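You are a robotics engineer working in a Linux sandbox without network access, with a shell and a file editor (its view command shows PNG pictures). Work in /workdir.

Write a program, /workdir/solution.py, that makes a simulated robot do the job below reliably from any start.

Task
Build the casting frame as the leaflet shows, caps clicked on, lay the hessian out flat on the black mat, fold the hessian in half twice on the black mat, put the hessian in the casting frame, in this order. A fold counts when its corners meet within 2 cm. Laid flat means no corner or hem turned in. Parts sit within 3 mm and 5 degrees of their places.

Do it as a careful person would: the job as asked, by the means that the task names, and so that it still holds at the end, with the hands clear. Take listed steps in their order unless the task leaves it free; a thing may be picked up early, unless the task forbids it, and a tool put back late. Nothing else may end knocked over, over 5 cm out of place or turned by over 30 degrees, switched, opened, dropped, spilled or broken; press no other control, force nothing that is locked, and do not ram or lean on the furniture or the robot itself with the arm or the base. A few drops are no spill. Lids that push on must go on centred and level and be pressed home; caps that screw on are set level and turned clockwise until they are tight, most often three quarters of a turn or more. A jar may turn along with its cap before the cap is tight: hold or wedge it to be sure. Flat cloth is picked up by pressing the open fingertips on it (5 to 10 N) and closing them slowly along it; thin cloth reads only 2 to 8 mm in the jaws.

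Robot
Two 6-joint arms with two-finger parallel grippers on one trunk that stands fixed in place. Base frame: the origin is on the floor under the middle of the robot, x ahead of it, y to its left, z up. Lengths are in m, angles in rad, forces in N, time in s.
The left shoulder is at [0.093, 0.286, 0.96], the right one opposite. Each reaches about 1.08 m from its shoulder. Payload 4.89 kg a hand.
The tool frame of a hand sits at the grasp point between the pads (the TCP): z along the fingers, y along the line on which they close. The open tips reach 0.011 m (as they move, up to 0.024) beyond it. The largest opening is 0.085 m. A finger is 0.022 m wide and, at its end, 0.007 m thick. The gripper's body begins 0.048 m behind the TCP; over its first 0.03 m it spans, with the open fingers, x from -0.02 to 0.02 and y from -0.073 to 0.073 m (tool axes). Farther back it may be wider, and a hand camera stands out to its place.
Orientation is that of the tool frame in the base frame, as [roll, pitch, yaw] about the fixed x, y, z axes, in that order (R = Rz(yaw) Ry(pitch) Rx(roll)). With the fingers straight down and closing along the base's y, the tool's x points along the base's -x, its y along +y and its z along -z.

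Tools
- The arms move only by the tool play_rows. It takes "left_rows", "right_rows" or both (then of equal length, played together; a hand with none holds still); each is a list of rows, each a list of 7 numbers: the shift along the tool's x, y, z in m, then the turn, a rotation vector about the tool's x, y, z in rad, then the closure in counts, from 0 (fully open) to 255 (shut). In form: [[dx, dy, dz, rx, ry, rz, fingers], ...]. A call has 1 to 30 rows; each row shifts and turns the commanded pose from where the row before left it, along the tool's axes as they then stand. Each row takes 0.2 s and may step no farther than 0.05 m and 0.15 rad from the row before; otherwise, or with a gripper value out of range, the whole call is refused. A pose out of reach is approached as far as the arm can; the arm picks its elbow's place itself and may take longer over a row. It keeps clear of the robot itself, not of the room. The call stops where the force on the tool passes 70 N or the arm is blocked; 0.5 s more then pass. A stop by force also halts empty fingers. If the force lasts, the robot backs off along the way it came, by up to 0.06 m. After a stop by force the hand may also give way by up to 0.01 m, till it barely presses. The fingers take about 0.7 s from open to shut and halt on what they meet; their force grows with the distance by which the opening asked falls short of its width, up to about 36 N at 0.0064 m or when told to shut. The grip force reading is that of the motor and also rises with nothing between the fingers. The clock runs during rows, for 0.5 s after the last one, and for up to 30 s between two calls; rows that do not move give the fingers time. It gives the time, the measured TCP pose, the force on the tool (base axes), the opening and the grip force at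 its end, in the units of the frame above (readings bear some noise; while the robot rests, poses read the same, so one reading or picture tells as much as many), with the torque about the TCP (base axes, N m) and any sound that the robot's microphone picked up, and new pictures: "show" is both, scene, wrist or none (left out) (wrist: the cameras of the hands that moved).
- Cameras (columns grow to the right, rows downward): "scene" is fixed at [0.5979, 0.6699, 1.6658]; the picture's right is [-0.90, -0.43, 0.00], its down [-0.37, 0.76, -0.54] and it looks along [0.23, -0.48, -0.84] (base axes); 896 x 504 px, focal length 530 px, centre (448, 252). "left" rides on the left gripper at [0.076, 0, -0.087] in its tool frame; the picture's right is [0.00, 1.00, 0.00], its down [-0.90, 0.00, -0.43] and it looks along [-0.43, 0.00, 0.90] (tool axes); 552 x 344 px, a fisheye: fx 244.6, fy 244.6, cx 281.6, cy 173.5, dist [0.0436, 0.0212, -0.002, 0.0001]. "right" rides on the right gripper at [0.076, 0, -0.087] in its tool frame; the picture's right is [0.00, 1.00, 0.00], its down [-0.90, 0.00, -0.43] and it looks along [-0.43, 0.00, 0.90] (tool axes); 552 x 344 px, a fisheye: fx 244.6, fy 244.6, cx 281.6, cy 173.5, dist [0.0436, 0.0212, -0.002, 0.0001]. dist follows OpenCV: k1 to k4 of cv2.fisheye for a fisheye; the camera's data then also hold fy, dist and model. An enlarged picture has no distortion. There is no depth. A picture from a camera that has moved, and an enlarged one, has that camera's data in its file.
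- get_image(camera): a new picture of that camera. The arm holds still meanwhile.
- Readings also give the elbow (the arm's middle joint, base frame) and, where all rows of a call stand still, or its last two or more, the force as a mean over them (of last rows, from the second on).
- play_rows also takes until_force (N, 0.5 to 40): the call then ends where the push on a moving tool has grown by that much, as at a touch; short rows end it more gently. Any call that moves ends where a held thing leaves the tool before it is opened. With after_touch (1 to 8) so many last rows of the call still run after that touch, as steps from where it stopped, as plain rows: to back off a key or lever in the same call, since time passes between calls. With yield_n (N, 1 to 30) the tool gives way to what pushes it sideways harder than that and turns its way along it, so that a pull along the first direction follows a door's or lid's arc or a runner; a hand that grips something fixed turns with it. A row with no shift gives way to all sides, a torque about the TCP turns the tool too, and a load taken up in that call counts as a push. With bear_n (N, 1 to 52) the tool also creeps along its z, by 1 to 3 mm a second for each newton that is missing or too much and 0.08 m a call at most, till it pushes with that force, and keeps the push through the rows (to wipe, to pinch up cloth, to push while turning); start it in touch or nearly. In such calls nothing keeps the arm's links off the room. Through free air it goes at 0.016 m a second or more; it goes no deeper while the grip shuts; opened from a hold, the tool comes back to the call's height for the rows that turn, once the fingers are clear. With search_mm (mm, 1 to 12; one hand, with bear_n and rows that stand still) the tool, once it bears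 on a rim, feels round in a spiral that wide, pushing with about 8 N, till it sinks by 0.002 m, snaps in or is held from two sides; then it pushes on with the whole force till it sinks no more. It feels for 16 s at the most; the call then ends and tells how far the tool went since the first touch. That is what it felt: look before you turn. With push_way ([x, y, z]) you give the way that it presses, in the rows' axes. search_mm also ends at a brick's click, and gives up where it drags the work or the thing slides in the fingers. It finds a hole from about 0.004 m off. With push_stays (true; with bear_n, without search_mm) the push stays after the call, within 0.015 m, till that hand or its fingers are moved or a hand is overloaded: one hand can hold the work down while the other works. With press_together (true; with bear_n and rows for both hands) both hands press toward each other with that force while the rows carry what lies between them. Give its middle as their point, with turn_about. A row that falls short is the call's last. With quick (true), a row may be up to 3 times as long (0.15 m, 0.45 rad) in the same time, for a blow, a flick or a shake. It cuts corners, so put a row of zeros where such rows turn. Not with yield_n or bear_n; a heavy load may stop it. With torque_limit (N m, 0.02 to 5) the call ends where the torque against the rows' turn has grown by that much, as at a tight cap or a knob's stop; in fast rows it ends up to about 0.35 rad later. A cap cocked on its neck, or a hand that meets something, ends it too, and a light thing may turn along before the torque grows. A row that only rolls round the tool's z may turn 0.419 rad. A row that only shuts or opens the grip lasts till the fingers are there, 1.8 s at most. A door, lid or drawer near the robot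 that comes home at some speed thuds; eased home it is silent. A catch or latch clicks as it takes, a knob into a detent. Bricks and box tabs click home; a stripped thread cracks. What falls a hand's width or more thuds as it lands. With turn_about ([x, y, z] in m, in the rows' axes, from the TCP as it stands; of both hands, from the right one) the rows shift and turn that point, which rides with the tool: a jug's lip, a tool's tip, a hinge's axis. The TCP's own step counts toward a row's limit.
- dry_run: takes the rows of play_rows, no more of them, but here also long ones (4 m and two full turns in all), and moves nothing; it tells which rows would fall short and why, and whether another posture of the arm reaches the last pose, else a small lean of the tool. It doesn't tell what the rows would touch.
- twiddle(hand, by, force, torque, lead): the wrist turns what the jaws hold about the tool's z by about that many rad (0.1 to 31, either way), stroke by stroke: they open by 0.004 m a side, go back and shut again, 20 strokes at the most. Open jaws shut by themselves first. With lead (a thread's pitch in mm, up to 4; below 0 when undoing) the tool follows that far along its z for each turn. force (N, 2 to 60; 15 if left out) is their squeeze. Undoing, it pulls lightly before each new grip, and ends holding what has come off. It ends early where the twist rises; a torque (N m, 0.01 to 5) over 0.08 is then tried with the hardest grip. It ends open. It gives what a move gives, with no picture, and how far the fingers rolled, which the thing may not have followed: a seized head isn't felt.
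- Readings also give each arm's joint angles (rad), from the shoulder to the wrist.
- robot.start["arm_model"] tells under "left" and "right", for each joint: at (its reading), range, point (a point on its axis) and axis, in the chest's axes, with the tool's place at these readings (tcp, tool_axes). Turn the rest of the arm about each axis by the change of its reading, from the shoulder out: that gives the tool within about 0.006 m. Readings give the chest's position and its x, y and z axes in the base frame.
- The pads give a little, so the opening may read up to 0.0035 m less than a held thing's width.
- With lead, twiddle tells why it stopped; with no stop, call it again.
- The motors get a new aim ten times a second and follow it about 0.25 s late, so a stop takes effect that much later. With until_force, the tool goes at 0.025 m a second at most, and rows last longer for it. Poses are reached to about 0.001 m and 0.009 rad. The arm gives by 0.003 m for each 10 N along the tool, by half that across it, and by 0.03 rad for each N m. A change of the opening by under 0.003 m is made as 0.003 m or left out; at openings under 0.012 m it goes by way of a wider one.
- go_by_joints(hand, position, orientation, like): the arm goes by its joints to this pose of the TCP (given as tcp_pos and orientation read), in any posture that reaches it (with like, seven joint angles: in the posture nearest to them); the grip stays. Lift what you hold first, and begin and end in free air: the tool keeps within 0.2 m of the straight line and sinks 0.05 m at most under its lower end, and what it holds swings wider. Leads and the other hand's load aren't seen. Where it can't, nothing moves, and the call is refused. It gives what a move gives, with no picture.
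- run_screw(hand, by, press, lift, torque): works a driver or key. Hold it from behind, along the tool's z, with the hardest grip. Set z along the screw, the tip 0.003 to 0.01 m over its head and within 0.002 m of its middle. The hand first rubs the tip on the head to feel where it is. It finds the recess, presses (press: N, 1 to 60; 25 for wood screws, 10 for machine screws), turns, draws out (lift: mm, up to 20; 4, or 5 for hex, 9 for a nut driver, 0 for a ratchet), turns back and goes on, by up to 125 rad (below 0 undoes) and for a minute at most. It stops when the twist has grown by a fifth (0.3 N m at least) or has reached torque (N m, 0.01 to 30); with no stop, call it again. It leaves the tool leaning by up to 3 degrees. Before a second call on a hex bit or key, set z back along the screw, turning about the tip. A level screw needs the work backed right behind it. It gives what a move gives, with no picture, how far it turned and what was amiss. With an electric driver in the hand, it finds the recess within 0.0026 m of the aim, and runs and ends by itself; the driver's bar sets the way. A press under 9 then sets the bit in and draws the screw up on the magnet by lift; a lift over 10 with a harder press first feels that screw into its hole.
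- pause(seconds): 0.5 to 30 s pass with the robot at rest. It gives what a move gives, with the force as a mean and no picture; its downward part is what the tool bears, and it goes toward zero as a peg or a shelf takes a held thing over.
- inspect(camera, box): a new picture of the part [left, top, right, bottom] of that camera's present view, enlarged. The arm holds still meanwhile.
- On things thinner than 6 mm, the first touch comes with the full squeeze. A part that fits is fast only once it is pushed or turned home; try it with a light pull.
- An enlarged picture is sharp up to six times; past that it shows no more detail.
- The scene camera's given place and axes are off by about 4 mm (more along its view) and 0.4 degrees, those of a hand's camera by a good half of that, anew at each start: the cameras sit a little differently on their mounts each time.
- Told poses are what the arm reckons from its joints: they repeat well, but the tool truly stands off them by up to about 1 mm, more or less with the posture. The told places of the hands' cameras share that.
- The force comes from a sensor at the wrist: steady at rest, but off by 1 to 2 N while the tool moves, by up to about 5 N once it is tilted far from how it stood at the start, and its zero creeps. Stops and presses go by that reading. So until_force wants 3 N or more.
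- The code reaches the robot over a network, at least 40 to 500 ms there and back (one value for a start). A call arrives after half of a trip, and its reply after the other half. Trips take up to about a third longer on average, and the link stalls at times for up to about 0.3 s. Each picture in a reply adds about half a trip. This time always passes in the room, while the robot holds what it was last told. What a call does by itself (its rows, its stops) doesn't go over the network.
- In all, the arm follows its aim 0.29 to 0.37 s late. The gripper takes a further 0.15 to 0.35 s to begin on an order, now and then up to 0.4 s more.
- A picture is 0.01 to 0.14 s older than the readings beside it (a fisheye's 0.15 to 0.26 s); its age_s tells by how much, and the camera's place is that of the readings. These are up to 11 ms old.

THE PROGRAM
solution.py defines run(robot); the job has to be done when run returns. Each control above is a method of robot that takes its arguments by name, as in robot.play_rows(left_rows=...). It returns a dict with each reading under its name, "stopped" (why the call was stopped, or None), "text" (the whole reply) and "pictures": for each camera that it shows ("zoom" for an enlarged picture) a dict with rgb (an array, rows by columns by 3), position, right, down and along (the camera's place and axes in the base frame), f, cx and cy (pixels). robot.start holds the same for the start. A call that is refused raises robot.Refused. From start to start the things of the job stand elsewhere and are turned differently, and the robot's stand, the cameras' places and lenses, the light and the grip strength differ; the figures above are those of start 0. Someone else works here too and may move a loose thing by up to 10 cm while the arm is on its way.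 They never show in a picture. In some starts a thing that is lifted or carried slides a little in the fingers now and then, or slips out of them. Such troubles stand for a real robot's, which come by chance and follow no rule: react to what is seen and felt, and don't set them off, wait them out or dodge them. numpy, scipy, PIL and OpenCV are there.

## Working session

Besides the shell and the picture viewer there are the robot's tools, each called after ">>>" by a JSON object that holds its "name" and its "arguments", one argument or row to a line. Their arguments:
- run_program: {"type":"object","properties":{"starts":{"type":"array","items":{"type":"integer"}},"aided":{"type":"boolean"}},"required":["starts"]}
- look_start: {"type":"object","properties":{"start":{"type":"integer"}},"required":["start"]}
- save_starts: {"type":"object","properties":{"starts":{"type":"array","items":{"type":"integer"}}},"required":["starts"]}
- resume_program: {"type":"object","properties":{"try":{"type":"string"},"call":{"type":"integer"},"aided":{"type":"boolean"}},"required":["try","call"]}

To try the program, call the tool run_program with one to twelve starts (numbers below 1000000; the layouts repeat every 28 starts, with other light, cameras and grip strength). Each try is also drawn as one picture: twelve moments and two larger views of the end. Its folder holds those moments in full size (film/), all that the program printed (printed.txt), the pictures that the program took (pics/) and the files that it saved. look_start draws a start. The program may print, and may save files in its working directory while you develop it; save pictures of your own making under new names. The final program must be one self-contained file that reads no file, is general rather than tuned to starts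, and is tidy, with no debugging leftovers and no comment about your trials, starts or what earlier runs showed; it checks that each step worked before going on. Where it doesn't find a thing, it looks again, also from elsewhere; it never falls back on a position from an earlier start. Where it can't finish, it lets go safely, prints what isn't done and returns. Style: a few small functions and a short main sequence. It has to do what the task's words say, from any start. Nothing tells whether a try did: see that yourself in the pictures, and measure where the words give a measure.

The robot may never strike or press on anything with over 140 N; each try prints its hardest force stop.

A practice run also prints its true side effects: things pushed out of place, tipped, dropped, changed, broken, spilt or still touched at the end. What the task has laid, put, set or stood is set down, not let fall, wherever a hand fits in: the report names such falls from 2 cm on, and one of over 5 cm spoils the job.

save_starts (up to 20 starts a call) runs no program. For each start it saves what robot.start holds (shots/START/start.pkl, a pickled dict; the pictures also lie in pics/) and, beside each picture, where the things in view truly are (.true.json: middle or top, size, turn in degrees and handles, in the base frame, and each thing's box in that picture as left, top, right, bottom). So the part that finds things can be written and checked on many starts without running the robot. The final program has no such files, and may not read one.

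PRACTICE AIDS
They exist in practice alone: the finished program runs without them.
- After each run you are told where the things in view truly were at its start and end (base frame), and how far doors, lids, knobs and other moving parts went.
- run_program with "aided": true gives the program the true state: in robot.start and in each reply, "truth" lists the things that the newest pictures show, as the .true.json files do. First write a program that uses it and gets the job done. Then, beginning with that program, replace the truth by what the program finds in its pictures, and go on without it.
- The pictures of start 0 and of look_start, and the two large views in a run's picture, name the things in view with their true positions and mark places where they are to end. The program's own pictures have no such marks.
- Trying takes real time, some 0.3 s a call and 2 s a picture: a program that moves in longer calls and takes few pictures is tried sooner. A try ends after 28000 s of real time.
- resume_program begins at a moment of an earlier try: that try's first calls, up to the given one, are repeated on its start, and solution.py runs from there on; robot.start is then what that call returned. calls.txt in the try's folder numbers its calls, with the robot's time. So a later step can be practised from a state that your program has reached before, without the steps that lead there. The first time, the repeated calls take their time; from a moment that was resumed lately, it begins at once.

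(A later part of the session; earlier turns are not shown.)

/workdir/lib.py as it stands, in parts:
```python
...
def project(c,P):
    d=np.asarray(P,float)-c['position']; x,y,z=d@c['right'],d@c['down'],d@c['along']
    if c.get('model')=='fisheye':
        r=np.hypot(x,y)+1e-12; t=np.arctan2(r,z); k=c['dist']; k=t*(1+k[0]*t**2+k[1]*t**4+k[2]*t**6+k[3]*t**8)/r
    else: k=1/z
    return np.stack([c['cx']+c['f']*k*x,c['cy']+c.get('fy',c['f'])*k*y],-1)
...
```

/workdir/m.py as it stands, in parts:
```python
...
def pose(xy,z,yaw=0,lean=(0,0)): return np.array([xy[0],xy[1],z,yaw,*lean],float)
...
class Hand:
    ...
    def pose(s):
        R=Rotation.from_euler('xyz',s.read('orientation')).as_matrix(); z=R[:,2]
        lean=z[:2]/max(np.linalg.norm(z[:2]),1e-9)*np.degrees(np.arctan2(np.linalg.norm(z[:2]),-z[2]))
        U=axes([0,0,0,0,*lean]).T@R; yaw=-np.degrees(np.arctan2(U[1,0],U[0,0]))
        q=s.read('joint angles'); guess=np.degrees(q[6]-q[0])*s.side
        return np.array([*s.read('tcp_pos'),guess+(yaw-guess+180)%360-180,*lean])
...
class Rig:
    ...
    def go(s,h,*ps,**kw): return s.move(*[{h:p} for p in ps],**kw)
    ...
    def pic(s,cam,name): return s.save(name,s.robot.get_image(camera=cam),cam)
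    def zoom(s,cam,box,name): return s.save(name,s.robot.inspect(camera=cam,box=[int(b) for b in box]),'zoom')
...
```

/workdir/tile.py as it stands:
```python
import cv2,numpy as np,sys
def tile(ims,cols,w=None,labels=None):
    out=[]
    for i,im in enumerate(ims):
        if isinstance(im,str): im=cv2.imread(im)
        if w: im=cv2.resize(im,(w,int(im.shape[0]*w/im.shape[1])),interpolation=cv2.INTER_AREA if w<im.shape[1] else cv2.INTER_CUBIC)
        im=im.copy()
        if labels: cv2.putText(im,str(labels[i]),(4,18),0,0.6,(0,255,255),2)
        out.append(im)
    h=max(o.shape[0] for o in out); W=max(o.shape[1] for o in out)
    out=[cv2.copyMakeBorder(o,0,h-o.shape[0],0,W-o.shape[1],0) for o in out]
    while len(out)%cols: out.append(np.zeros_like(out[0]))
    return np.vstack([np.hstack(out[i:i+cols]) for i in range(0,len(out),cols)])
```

View /workdir/v/a.jpg

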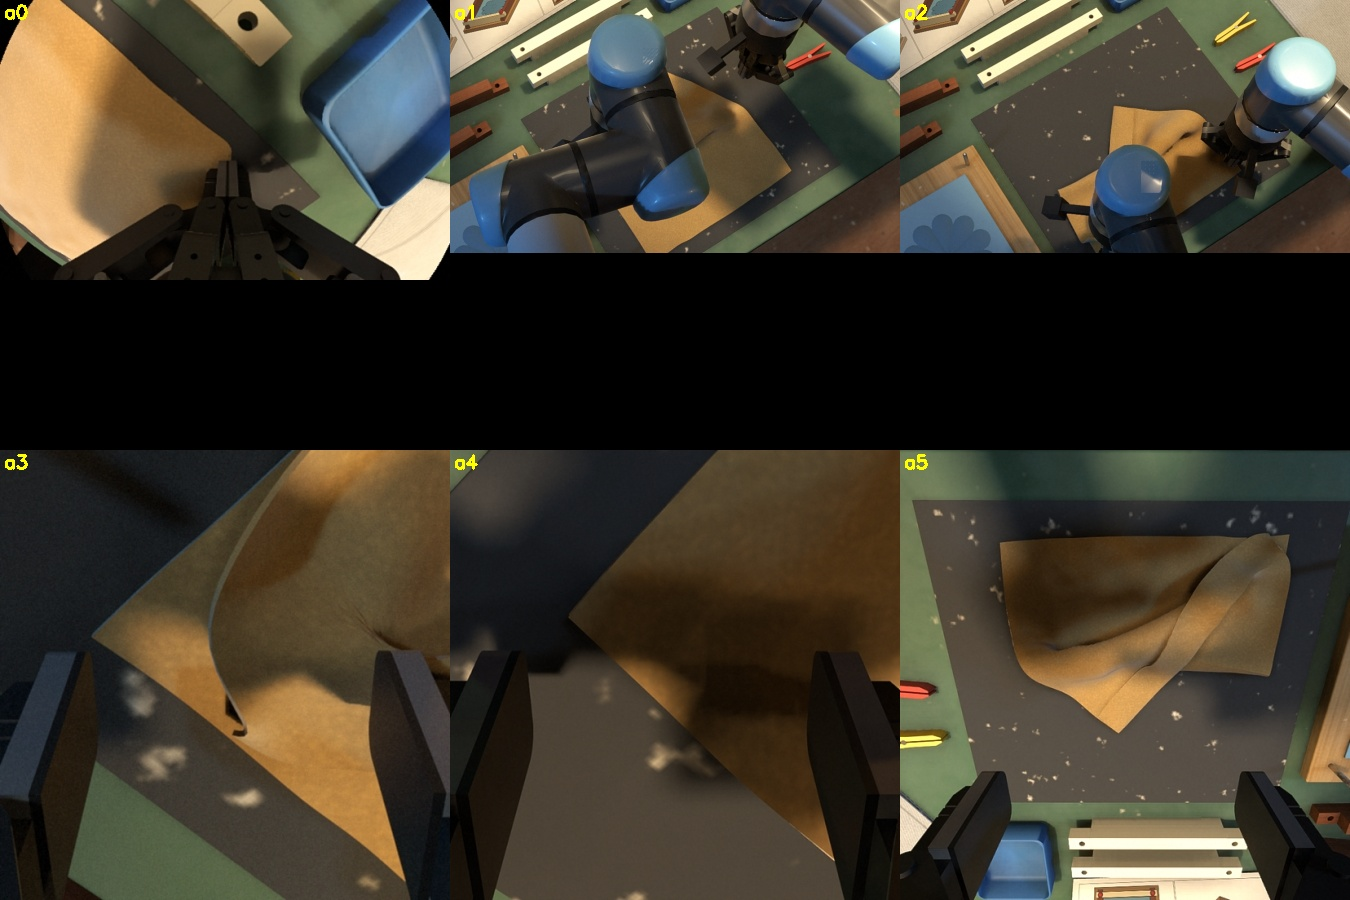

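```bash
cd /workdir && ls && cat m.py && cat t_lay.py && cat lib.py
```

```text
__pycache__
kin.py
lib.py
m.py
pics
runs
sh.py
shots
solution.py
start0
t_lay.py
t_pinch.py
tile.py
v
import numpy as np, cv2, pickle, os, time
from scipy.spatial.transform import Rotation
from lib import project,rays,onplane,ortho,hes
np.set_printoptions(precision=4,suppress=True,linewidth=200)
rad=np.radians
def unit(v): v=np.asarray(v,float); return v/np.linalg.norm(v)
def heading(deg): return np.array([np.cos(rad(deg)),np.sin(rad(deg))])
def pose(xy,z,yaw=0,lean=(0,0)): return np.array([xy[0],xy[1],z,yaw,*lean],float)
def axes(P):
    return (Rotation.from_rotvec([P[5],-P[4],0],degrees=True)*Rotation.from_euler('z',P[3],degrees=True)).as_matrix()@np.diag([-1.,1,-1])
def counts(w): return int(np.clip(round((0.0853-w)/0.000334),0,255))
class Hand:
    def __init__(s,rig,name):
        s.rig,s.name=rig,name; s.side=1 if name=='left' else -1; s.base=np.array([0.06,0.42*s.side,0.96])
        w=s.read('grip_width'); s.opening=w if w>0.0075 and s.read('gripper_force')<5 else 0.
    def read(s,k): return s.rig.state[f'{s.name}_{k}']
    @property
    def pose(s):
        R=Rotation.from_euler('xyz',s.read('orientation')).as_matrix(); z=R[:,2]
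        lean=z[:2]/max(np.linalg.norm(z[:2]),1e-9)*np.degrees(np.arctan2(np.linalg.norm(z[:2]),-z[2]))
        U=axes([0,0,0,0,*lean]).T@R; yaw=-np.degrees(np.arctan2(U[1,0],U[0,0]))
        q=s.read('joint angles'); guess=np.degrees(q[6]-q[0])*s.side
        return np.array([*s.read('tcp_pos'),guess+(yaw-guess+180)%360-180,*lean])
    def slack(s,P):
        z=axes(P)[:,2]; w=P[:3]-0.242*z-s.base; r=np.hypot(*w[:2])
        a=np.arctan2(w[1],w[0])+s.side*np.arcsin(0.001*0+OFF/r); e=np.array([np.cos(a),np.sin(a),0]); n=np.array([-e[1],e[0],0])
        v=w-0.1*unit(np.cross(z,n)); return 0.817-np.hypot(v@e,v[2])
    def reachable(s,P,margin=0.008):
        P=np.array(P,float); out=unit((P[:3]-s.base)[:2])
        while s.slack(P)<margin and np.hypot(*P[4:6])<65: P[4:6]+=0.5*out
        return P
OFF=0.134
class Rig:
    def __init__(s,robot):
        s.robot=robot; s.state=robot.start; s.left=Hand(s,'left'); s.right=Hand(s,'right'); s.t0=time.time()
    def move(s,*legs,step=0.04,turn=7.5,still=0,**kw):
        """legs: dicts hand -> pose or (pose,opening)"""
        hands=list({h:0 for leg in legs for h in leg}); way={h:[np.r_[h.pose,h.opening]] for h in hands}
        for leg in legs:
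            goal={}
            for h in hands:
                t=leg.get(h); P,w=t if isinstance(t,tuple) else (t,None)
                goal[h]=np.r_[way[h][-1][:6] if P is None else h.reachable(P),way[h][-1][6] if w is None else w]
            n=leg_rows=max(int(np.ceil(max(np.linalg.norm(d[:3])/step,np.linalg.norm(d[3:6])/turn,abs(d[6])/kw.get('jaw',1),1e-3))) for d in (goal[h]-way[h][-1] for h in hands))
            for h in hands:
                a=way[h][-1]
                for i in range(1,n+1):
                    q=a+(goal[h]-a)*i/n; way[h].append(np.r_[h.reachable(q[:6],0.004),q[6]])
        kw.pop('jaw',0); rows={}
        for h in hands:
            way[h]+=[way[h][-1]]*still
            rows[h]=[[*map(float,axes(a).T@(b-a)[:3]),*map(float,Rotation.from_matrix(axes(a).T@axes(b)).as_rotvec()),counts(b[6])] for a,b in zip(way[h],way[h][1:])]
            h.opening=way[h][-1][6]
        for i in range(0,len(rows[hands[0]]),30):
            s.state=s.robot.play_rows(**{h.name+'_rows':r[i:i+30] for h,r in rows.items()},**kw)
            short=[(k,v) for k,v in s.state.items() if 'reach' in k or 'short' in k]
            if short: print('   SHORT',short)
            if s.state['stopped'] and 'as much as was asked' not in s.state['stopped']: print('   STOP',s.state['stopped'])
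            if s.state['stopped'] or short: return False
        return True
    def go(s,h,*ps,**kw): return s.move(*[{h:p} for p in ps],**kw)
    def st(s,h,tag=''):
        print(f"{tag} t={s.state['time_s']} ({time.time()-s.t0:.0f}) {h.name} {np.round(h.pose[:3],4)} {np.round(h.pose[3:],2)} F{h.read('force')} T{h.read('ft_torque')} w={h.read('grip_width')} {h.read('gripper_force')}")
    def save(s,name,rep,key):
        p=dict(rep['pictures'][key]); p['read']={k:v for k,v in s.state.items() if k not in('pictures','text','arm_model','truth')}
        pickle.dump(p,open(name+'.pkl','wb')); t=hes(rep)
        if t and getattr(s,'cloth',True):
            c=np.array(t['own_corners']); print('    ',name,t['own_corners'],t['lies_open'],t['top_z'],np.round(np.linalg.norm(c-np.roll(c,-1,0),axis=1),3))
        return p
    def pic(s,cam,name): return s.save(name,s.robot.get_image(camera=cam),cam)
    def zoom(s,cam,box,name): return s.save(name,s.robot.inspect(camera=cam,box=[int(b) for b in box]),'zoom')
    def near(s,h,name,r=70): s.st(h,name); return s.zoom(h.name,[281-r,205-r,281+r,205+r],name)
    def scene(s,name,P=(0.785,-0.015,0.78),r=100):
        if not hasattr(s,'sc'): s.sc=s.robot.get_image(camera='scene')['pictures']['scene']
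        u,v=project(s.sc,P); return s.zoom('scene',[max(0,u-r*1.3),max(0,v-r),min(895,u+r*1.3),min(503,v+r)],name)
    def top(s,name,h=None,r=135):
        h=h or s.right; s.go(h,(pose((0.75,-0.02),0.98),0.085)); return s.zoom(h.name,[281-r,150-r,281+r,150+r],name)
    def touch(s,h,z=0.75,F=4):
        P=h.pose; P[2]=z; return not s.go(h,P,step=0.004,until_force=F)
def shifted(P,d):
    P=np.array(P,float); P[:len(d)]+=d; return P
from m import *
def pinch(g,h,c,az,yaw,din=0.029,dout=0.004,F=6):
    u=heading(az); w=din+dout; p=np.array(c)+u*(din-w/2)
    g.go(h,(pose(p,0.83,yaw),w),pose(p,0.773,yaw)); g.touch(h); t=g.state['time_s']
    g.go(h,(None,0),jaw=0.003,still=2,bear_n=F); g.st(h,'pinch %.1f'%(g.state['time_s']-t))
def W(g,x,z,w,lean=0,yc=-0.015,yl=-135,yr=-45,side=0,op=None):
    return {g.left:(pose((x,yc+w/2),z,yl,(lean,-side)),op),g.right:(pose((x,yc-w/2),z,yr,(lean,side)),op)}
def clear_and_look(g,name):
    L,R=g.left,g.right
    g.move({L:shifted(L.pose,(0,0,0.06)),R:shifted(R.pose,(0,0,0.06))},{L:pose((0.62,0.3),0.95,L.pose[3]),R:pose((0.68,-0.14),0.95,0)})
    g.top(name)
def corners(g): return np.array(hes(g.robot.get_image(camera='right'))['own_corners'])
import numpy as np, cv2, pickle, os
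from scipy.spatial.transform import Rotation as Ro
np.set_printoptions(precision=4,suppress=True,linewidth=200)
def ori(yaw=0,tilt=0,az=0):
    R=Ro.from_euler('z',yaw,degrees=True).as_matrix()@np.diag([-1,1,-1.])
    ax=np.array([np.sin(np.radians(az)),-np.cos(np.radians(az)),0])
    return Ro.from_rotvec(ax*np.radians(tilt)).as_matrix()@R
class Bot:
    def __init__(s,robot):
        s.r=robot; s.last=robot.start; s.grip={h:(0 if robot.start[h+'_grip_width']>0.08 else 255) for h in('left','right')}; s.n=0; s.saved=[]
    def pose(s,h):
        return np.array(s.last[h+'_tcp_pos']),Ro.from_euler('xyz',s.last[h+'_orientation']).as_matrix()
    def rows(s,h,way,step=0.04,turn=0.13,n=None):
        p,R=s.pose(h); out=[]; g=s.grip[h]
        for w in way:
            P=p if w[0] is None else np.array(w[0],float); Q=R if w[1] is None else w[1]
            if len(w)>2: g=w[2]
            rv=Ro.from_matrix(R.T@Q).as_rotvec()
            k=n or max(1,int(np.ceil(max(np.linalg.norm(P-p)/step,np.linalg.norm(rv)/turn))))
            d=(P-p)/k
            for i in range(k):
                out.append([*map(float,R.T@d),*map(float,rv/k),g]); R=R@Ro.from_rotvec(rv/k).as_matrix()
            p=P
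        s.grip[h]=g
        return out
    def play(s,**kw):
        rows={k:kw.pop(k) for k in list(kw) if k.endswith('_rows')}
        n=max(map(len,rows.values()))
        for k,v in rows.items(): v+= [[0,0,0,0,0,0,v[-1][6]]]*(n-len(v))
        for i in range(0,n,30):
            s.last=s.r.play_rows(**{k:v[i:i+30] for k,v in rows.items()},**kw)
            if s.last['stopped']: print('   stopped:',s.last['stopped']); break
        return s.last
    def go(s,h,*way,step=0.04,turn=0.13,**kw):
        return s.play(**{h+'_rows':s.rows(h,way,step,turn)},**kw)
    def set_grip(s,h,g,n=1,**kw):
        s.grip[h]=g
        return s.play(**{h+'_rows':[[0,0,0,0,0,0,g]]*n},**kw)
    def st(s,h,tag=''):
        l=s.last; print(tag,'t',l['time_s'],h,l[h+'_tcp_pos'],l[h+'_orientation'],'F',l[h+'_force'],'T',l[h+'_ft_torque'],'w',l[h+'_grip_width'],l[h+'_gripper_force'])
    def save(s,name,rep,key):
        p=dict(rep['pictures'][key]); p['read']={k:v for k,v in s.last.items() if k not in('pictures','text','arm_model')}; p['truth']=rep.get('truth')
        pickle.dump(p,open(name+'.pkl','wb')); return p
    def pic(s,cam,name): return s.save(name,s.r.get_image(camera=cam),cam)
    def zoom(s,cam,box,name): return s.save(name,s.r.inspect(camera=cam,box=[int(b) for b in box]),'zoom')
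def project(c,P):
    d=np.asarray(P,float)-c['position']; x,y,z=d@c['right'],d@c['down'],d@c['along']
    if c.get('model')=='fisheye':
        r=np.hypot(x,y)+1e-12; t=np.arctan2(r,z); k=c['dist']; k=t*(1+k[0]*t**2+k[1]*t**4+k[2]*t**6+k[3]*t**8)/r
    else: k=1/z
    return np.stack([c['cx']+c['f']*k*x,c['cy']+c.get('fy',c['f'])*k*y],-1)
def rays(c,uv):
    uv=np.asarray(uv,float); x=(uv[...,0]-c['cx'])/c['f']; y=(uv[...,1]-c['cy'])/c.get('fy',c['f']); z=np.ones_like(x)
    if c.get('model')=='fisheye':
        r=np.hypot(x,y)+1e-12; t=r.copy(); k=c['dist']
        for _ in range(12): t=r/(1+k[0]*t**2+k[1]*t**4+k[2]*t**6+k[3]*t**8)
        x,y,z=x/r*np.sin(t),y/r*np.sin(t),np.cos(t)
    d=x[...,None]*c['right']+y[...,None]*c['down']+z[...,None]*c['along']
    return d/np.linalg.norm(d,axis=-1,keepdims=True)
def onplane(c,uv,z):
    d=rays(c,uv); return c['position']+d*((z-c['position'][2])/d[...,2])[...,None]
def ortho(c,x0,x1,y0,y1,z,res=0.001):
    X,Y=np.meshgrid(np.arange(x1,x0,-res),np.arange(y1,y0,-res),indexing='ij')
    uv=project(c,np.stack([X,Y,np.full_like(X,z)],-1)).astype(np.float32)
    return cv2.remap(c['rgb'],uv[...,0],uv[...,1],cv2.INTER_CUBIC)
def hes(rep):
    for t in rep.get('truth') or []:
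        if t['name']=='hessian': return t
def scene_zoom(b,name,P=(0.785,-0.015,0.78),r=110):
    c=b.scene if hasattr(b,'scene') else None
    if c is None: c=b.scene=b.r.start['pictures']['scene'] if 'scene' in b.r.start.get('pictures',{}) else b.r.get_image(camera='scene')['pictures']['scene']
    u,v=project(c,P); rep=b.r.inspect(camera='scene',box=[int(max(0,u-r*1.5)),int(max(0,v-r)),int(min(895,u+r*1.5)),int(min(503,v+r))])
    b.save(name,rep,'zoom'); h=hes(rep)
    if h: print('  ',name,h['own_corners'],h['lies_open'],h['top_z'])
    return h
def go2(b,*way,step=0.03,turn=0.1,**kw):
    """way: list of (left,right) each (p,R[,g]) or None"""
    L=[];Rr=[]; cur={h:b.pose(h) for h in('left','right')}; ws={'left':[],'right':[]}; 
    for w in way:
        k=1; new={}
        for h,t in zip(('left','right'),w):
            p,R=cur[h]; t=t or (None,None)
            P=p if t[0] is None else np.array(t[0],float); Q=R if t[1] is None else t[1]
            k=max(k,int(np.ceil(max(np.linalg.norm(P-p)/step,Ro.from_matrix(R.T@Q).magnitude()/turn)))); new[h]=(P,Q,*t[2:])
        for h in new:
            p,R=cur[h]; P,Q=new[h][:2]; rv=Ro.from_matrix(R.T@Q).as_rotvec()
            for i in range(1,k+1): ws[h].append((p+(P-p)*i/k,R@Ro.from_rotvec(rv*i/k).as_matrix(),*new[h][2:]))
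            cur[h]=(P,Q)
    return b.play(left_rows=b.rows('left',ws['left'],n=1),right_rows=b.rows('right',ws['right'],n=1),**kw)
def pinch(b,h,p,R,g0=150,F=7,n=10):
    b.go(h,((p[0],p[1],0.83),R,g0),((p[0],p[1],0.775),R,g0))
    b.go(h,((p[0],p[1],0.75),R),step=0.004,until_force=4); b.st(h,'touch'); 
    b.play(**{h+'_rows':[[0,0,0,0,0,0,g0]]*2+[[0,0,0,0,0,0,int(g)] for g in np.linspace(g0,255,n)]+[[0,0,0,0,0,0,255]]*2},bear_n=F); b.grip[h]=255; b.st(h,'shut')
def top(b,name,h='right',r=150):
    b.go(h,((0.78,-0.02,0.98),ori(0,-15),0))
    rep=b.r.inspect(camera=h,box=[281-r,165-r,281+r,165+r]); b.save(name,rep,'zoom'); t=hes(rep)
    if t:
        c=np.array(t['own_corners']); print('  ',name,t['own_corners'],t['lies_open'],t['top_z'],np.linalg.norm(c-np.roll(c,-1,0),axis=1))
    return t
def near(b,h,name,r=60):
    rep=b.r.inspect(camera=h,box=[281-r*1.3,215-r,281+r*1.3,215+r]) if False else b.r.inspect(camera=h,box=[int(281-r*1.3),205-r,int(281+r*1.3),205+r]); b.save(name,rep,'zoom'); t=hes(rep)
    b.st(h,name)
    if t: print('     ',t['own_corners'],t['lies_open'],t['top_z'])
    return t
def G(w): return int(np.clip(round((0.0853-w)/0.000334),0,255))
def slow_grip(b,h,g1,n,d=(0,0,0),**kw):
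    g0=b.grip[h]; R=b.pose(h)[1]; d=R.T@np.array(d,float)/n
    b.play(**{h+'_rows':[[*map(float,d),0,0,0,int(g)] for g in np.linspace(g0,g1,n+1)[1:]]+[[0,0,0,0,0,0,g1]]*2},**kw); b.grip[h]=g1
def touch(b,h,z=0.75,F=4):
    p,R=b.pose(h); b.go(h,((p[0],p[1],z),R),step=0.004,until_force=F)
```

View /workdir/start0/pics/000_scene.png

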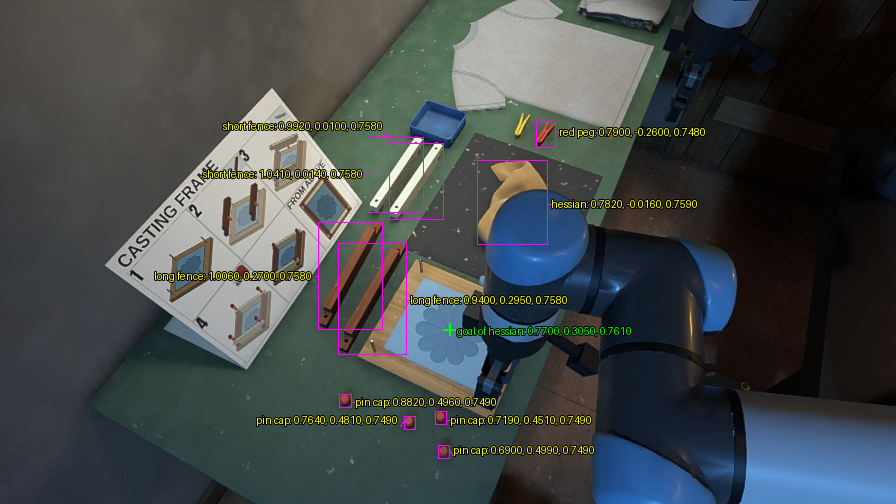

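```bash
cd /workdir && ls shots/0 shots/0/pics && python3 -c "
import json
for n in ['scene','left']:
  t=json.load(open('shots/0/pics/000_%s.true.json'%n)) if __import__('os').path.exists('shots/0/pics/000_%s.true.json'%n) else None
  print(n,json.dumps(t)[:4000])
"; cat sh.py; ls runs; cat runs/018*/printed.txt | tail -30
```

```text
shots/0:
pics
start.pkl

shots/0/pics:
000_left.json
000_left.png
000_left.true.json
000_right.json
000_right.png
000_right.true.json
000_scene.json
000_scene.png
000_scene.true.json
scene {"time_s": 0.0, "things": [{"name": "long fence", "centre": [0.94, 0.295, 0.758], "size": [0.248, 0.018, 0.036], "yaw": -88.0, "tilt": 0, "foot_top_z": [0.74, 0.776], "box": [338, 243, 406, 354]}, {"name": "short fence", "centre": [0.992, 0.01, 0.758], "size": [0.218, 0.018, 0.036], "yaw": -90.0, "tilt": 0, "foot_top_z": [0.74, 0.776], "box": [389, 143, 443, 219]}, {"name": "long fence", "centre": [1.006, 0.27, 0.758], "size": [0.248, 0.018, 0.036], "yaw": -85.0, "tilt": 0, "foot_top_z": [0.74, 0.776], "box": [318, 222, 382, 329]}, {"name": "short fence", "centre": [1.041, 0.014, 0.758], "size": [0.218, 0.018, 0.036], "yaw": -89.0, "tilt": 0, "foot_top_z": [0.74, 0.776], "box": [369, 137, 423, 212]}, {"name": "pin cap", "centre": [0.69, 0.499, 0.749], "size": [0.018, 0.018, 0.018], "yaw": 3.0, "tilt": 0, "foot_top_z": [0.74, 0.758], "box": [438, 445, 449, 458]}, {"name": "pin cap", "centre": [0.764, 0.481, 0.749], "size": [0.018, 0.018, 0.018], "yaw": -34.0, "tilt": 0, "foot_top_z": [0.74, 0.758], "box": [404, 416, 415, 429]}, {"name": "pin cap", "centre": [0.719, 0.451, 0.749], "size": [0.018, 0.018, 0.018], "yaw": 1.0, "tilt": 0, "foot_top_z": [0.74, 0.758], "box": [435, 411, 446, 424]}, {"name": "pin cap", "centre": [0.882, 0.496, 0.749], "size": [0.018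, 0.018, 0.018], "yaw": -22.0, "tilt": 0, "foot_top_z": [0.74, 0.758], "box": [339, 394, 351, 407]}, {"name": "hessian", "centre": [0.782, -0.016, 0.759], "corners": [[0.804, 0.091, 0.768], [0.679, -0.031, 0.743], [0.784, -0.144, 0.762], [0.867, -0.114, 0.743]], "top_z": 0.798, "own_corners": [[0.764, 0.093, 0.743], [0.796, -0.004, 0.743], [0.867, -0.114, 0.743], [0.679, -0.031, 0.743]], "lies_open": 0.35, "box": [477, 160, 547, 244]}, {"name": "black mat", "top": [0.785, -0.015, 0.742], "size": [0.37, 0.32], "yaw": -90.0}, {"name": "casting frame", "top": [0.77, 0.305, 0.761], "size": [0.166, 0.196], "yaw": -90.0}, {"name": "red peg", "centre": [0.79, -0.26, 0.748], "size": [0.076, 0.02, 0.016], "yaw": -95.0, "tilt": 0, "foot_top_z": [0.74, 0.756], "box": [536, 121, 555, 147]}]}
left {"time_s": 0.0, "things": [{"name": "long fence", "centre": [0.94, 0.295, 0.758], "size": [0.248, 0.018, 0.036], "yaw": -88.0, "tilt": 0, "foot_top_z": [0.74, 0.776], "box": [189, 246, 278, 269]}, {"name": "short fence", "centre": [0.992, 0.01, 0.758], "size": [0.218, 0.018, 0.036], "yaw": -90.0, "tilt": 0, "foot_top_z": [0.74, 0.776], "box": [80, 250, 140, 274]}, {"name": "long fence", "centre": [1.006, 0.27, 0.758], "size": [0.248, 0.018, 0.036], "yaw": -85.0, "tilt": 0, "foot_top_z": [0.74, 0.776], "box": [180, 263, 267, 289]}, {"name": "short fence", "centre": [1.041, 0.014, 0.758], "size": [0.218, 0.018, 0.036], "yaw": -89.0, "tilt": 0, "foot_top_z": [0.74, 0.776], "box": [100, 268, 121, 279]}, {"name": "pin cap", "centre": [0.69, 0.499, 0.749], "size": [0.018, 0.018, 0.018], "yaw": 3.0, "tilt": 0, "foot_top_z": [0.74, 0.758], "box": [319, 136, 331, 150]}, {"name": "pin cap", "centre": [0.764, 0.481, 0.749], "size": [0.018, 0.018, 0.018], "yaw": -34.0, "tilt": 0, "foot_top_z": [0.74, 0.758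], "box": [306, 176, 318, 189]}, {"name": "pin cap", "centre": [0.719, 0.451, 0.749], "size": [0.018, 0.018, 0.018], "yaw": 1.0, "tilt": 0, "foot_top_z": [0.74, 0.758], "box": [290, 153, 301, 166]}, {"name": "pin cap", "centre": [0.882, 0.496, 0.749], "size": [0.018, 0.018, 0.018], "yaw": -22.0, "tilt": 0, "foot_top_z": [0.74, 0.758], "box": [310, 229, 321, 241]}, {"name": "hessian", "centre": [0.782, -0.016, 0.759], "corners": [[0.804, 0.091, 0.768], [0.679, -0.031, 0.743], [0.784, -0.144, 0.762], [0.867, -0.114, 0.743]], "top_z": 0.798, "own_corners": [[0.764, 0.093, 0.743], [0.796, -0.004, 0.743], [0.867, -0.114, 0.743], [0.679, -0.031, 0.743]], "lies_open": 0.35, "box": [41, 141, 121, 222]}, {"name": "black mat", "top": [0.785, -0.015, 0.742], "size": [0.37, 0.32], "yaw": -90.0}, {"name": "casting frame", "top": [0.77, 0.305, 0.761], "size": [0.166, 0.196], "yaw": -90.0}, {"name": "red peg", "centre": [0.79, -0.26, 0.748], "size": [0.076, 0.02, 0.016], "yaw": -95.0, "tilt": 0, "foot_top_z": [0.74, 0.756], "box": [10, 183, 31, 194]}]}
import sys,pickle,glob,os
from tile import *
d=sorted(glob.glob('runs/*'))
run=[x for x in d if os.path.basename(x).startswith(sys.argv[1])][-1]
cols=int(sys.argv[2]); w=int(sys.argv[3]); names=sys.argv[4:]
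fs=[]
for n in names: fs+=sorted(glob.glob(f'{run}/{n}.pkl'),key=os.path.getmtime)
ims=[pickle.load(open(f,'rb'))['rgb'][...,::-1] for f in fs]
cv2.imwrite('v/a.jpg',tile(ims,cols,w,[os.path.basename(f)[:-4] for f in fs]))
003_start0
004_start1
005_start1
006_start10
007_start10
008_start10
009_start10
010_start10
011_start10
012_start10
013_start10
014_start10
015_start10
016_start10
017_start10
018_start10
   STOP stopped in row 10 (left hand): the held thing left the tool; the commanded pose is now the measured one
pinch 3.8 t=76.6 (9) left [0.9074 0.0982 0.767 ] [-45.13   0.02  -0.39] F[0.5, -0.1, 1.2] T[0.0, 0.03, 0.03] w=0.004 0.4
pinch 3.9 t=89.3 (32) right [ 0.9123 -0.1281  0.767 ] [-135.31    0.43    0.14] F[-1.1, 2.9, 4.9] T[0.01, 0.13, 0.02] w=0.0 30.6
     a0 [[0.65, 0.122, 0.743], [0.654, -0.129, 0.744], [0.916, -0.123, 0.743], [0.903, 0.101, 0.762]] 1.0 0.762 [0.251 0.262 0.225 0.255]
     a1 [[0.649, 0.122, 0.743], [0.656, -0.13, 0.744], [0.907, -0.051, 0.743], [0.786, 0.101, 0.86]] 0.72 0.86 [0.252 0.263 0.227 0.181]
     a2 [[0.649, 0.122, 0.743], [0.656, -0.13, 0.744], [0.822, -0.05, 0.747], [0.671, 0.104, 0.77]] 0.53 0.779 [0.252 0.184 0.217 0.039]
 t=97.6 (55) left [0.6677 0.1012 0.7807] [-135.02    0.1     0.06] F[0.5, -0.6, -0.1] T[0.11, 0.1, 0.07] w=0.002 36.9
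 t=97.6 (55) right [ 0.6749 -0.1211  0.7806] [-45.01  -0.06   0.19] F[0.3, 0.9, -0.2] T[-0.11, 0.02, 0.01] w=0.0 29.8
a3 t=100.2 (62) left [0.6677 0.1013 0.7808] [-134.91    0.02    0.15] F[0.2, -0.3, 0.1] T[0.07, 0.07, 0.02] w=0.0496 0.0
     a3 [[0.649, 0.122, 0.743], [0.656, -0.13, 0.744], [0.822, -0.05, 0.747], [0.656, 0.089, 0.749]] 0.53 0.78 [0.252 0.184 0.217 0.034]
a4 t=100.2 (63) right [ 0.675  -0.1212  0.7807] [-45.01  -0.06   0.19] F[0.3, 0.9, -0.3] T[-0.11, 0.03, 0.01] w=0.0496 0.1
     a4 [[0.649, 0.122, 0.743], [0.656, -0.13, 0.744], [0.822, -0.05, 0.747], [0.656, 0.089, 0.749]] 0.53 0.78 [0.252 0.184 0.217 0.034]
     a5 [[0.649, 0.122, 0.743], [0.656, -0.13, 0.744], [0.822, -0.05, 0.747], [0.649, 0.103, 0.743]] 0.53 0.778 [0.252 0.184 0.231 0.019]
```

```bash
cd /workdir && cat > solution.py <<'EOF'
import sys; sys.path.insert(0,'/workdir')
from m import *
def run(robot):
    g=Rig(robot); g.cloth=False; L,R=g.left,g.right
    g.go(R,pose((0.55,-0.25),1.05,0))
    g.go(L,pose((0.74,0.305),0.98,0)); g.pic('left','a0'); g.zoom('left',[281-130,150-130,281+130,150+130],'a1')
    g.go(L,pose((0.80,0.305),0.90,0)); g.pic('left','a2')
    g.go(L,pose((0.87,0.305),0.90,0)); g.pic('left','a3')
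    g.go(L,pose((0.885,0.38),0.83,0)); p=g.pic('left','a4'); 
    for i,P in enumerate([(0.885,0.398,0.77),(0.94,0.41,0.755),(1.0,0.385,0.755),(0.882,0.496,0.75)]):
        u,v=project(p,P); g.zoom('left',[u-40,v-40,u+40,v+40],'b%d'%i)
    g.go(L,pose((0.88,0.08),0.86,0)); p=g.pic('left','a5')
    for i,P in enumerate([(0.992,0.11,0.765),(1.04,0.11,0.765)]):
        u,v=project(p,P); g.zoom('left',[u-40,v-40,u+40,v+40],'c%d'%i)
    g.go(L,pose((0.85,0.12),0.95,0,(35,0))); g.pic('left','a6');g.zoom('left',[281-130,150-130,281+130,150+130],'a7')
EOF
```

```text
(no output)
```

>>> {"name": "run_program", "arguments": {
  "starts": [0],
  "aided": true
}}

```text
start 0: the program ran to its end; ended at 13 s after 21 calls; force stops 0; side effects: none; picture: runs/019_start0/film.png
truly, at the start (base frame, m): long fence middle [0.94, 0.295, 0.758], turned -88.0 degrees; short fence middle [0.992, 0.01, 0.758], turned -90.0 degrees; long fence middle [1.006, 0.27, 0.758], turned -85.0 degrees; short fence middle [1.041, 0.014, 0.758], turned -89.0 degrees; pin cap middle [0.69, 0.499, 0.749], turned 3.0 degrees; pin cap middle [0.764, 0.481, 0.749], turned -34.0 degrees; pin cap middle [0.719, 0.451, 0.749], turned 1.0 degrees; pin cap middle [0.882, 0.496, 0.749], turned -22.0 degrees; hessian middle [0.782, -0.016, 0.759], its own corners [[0.764, 0.093, 0.743], [0.796, -0.004, 0.743], [0.867, -0.114, 0.743], [0.679, -0.031, 0.743]], 35% lying open; black mat top [0.785, -0.015, 0.742], turned -90.0 degrees; casting frame top [0.77, 0.305, 0.761], turned -90.0 degrees; red peg middle [0.79, -0.26, 0.748], turned -95.0 degrees
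truly, at the end (base frame, m): long fence middle [0.94, 0.295, 0.758], turned -88.0 degrees; short fence middle [0.992, 0.01, 0.758], turned -90.0 degrees; long fence middle [1.006, 0.27, 0.758], turned -85.0 degrees; short fence middle [1.041, 0.014, 0.758], turned -89.0 degrees; pin cap middle [0.69, 0.499, 0.749], turned 3.0 degrees; pin cap middle [0.764, 0.481, 0.749], turned -34.0 degrees; pin cap middle [0.719, 0.451, 0.749], turned 1.0 degrees; pin cap middle [0.882, 0.496, 0.749], turned -22.0 degrees; hessian middle [0.782, -0.016, 0.759], its own corners [[0.764, 0.093, 0.743], [0.796, -0.004, 0.743], [0.867, -0.114, 0.743], [0.679, -0.031, 0.743]], 35% lying open; black mat top [0.785, -0.015, 0.742], turned -90.0 degrees; casting frame top [0.77, 0.305, 0.761], turned -90.0 degrees; red peg middle [0.79, -0.26, 0.748], turned -95.0 degrees; casting frame leaflet middle [1.173, 0.317, 0.873], turned -89.0 degrees; blue tin middle [1.03, -0.17, 0.757], turned -90.0 degrees; yellow peg middle [0.85, -0.26, 0.748], turned -86.0 degrees
```

```bash
cd /workdir && python3 sh.py 019 3 552 a0 a2 a3 a4 a5 a6 && cp v/a.jpg v/b.jpg && python3 sh.py 019 4 420 a1 a7 'b?' 'c?'
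```

```text
(no output)
```

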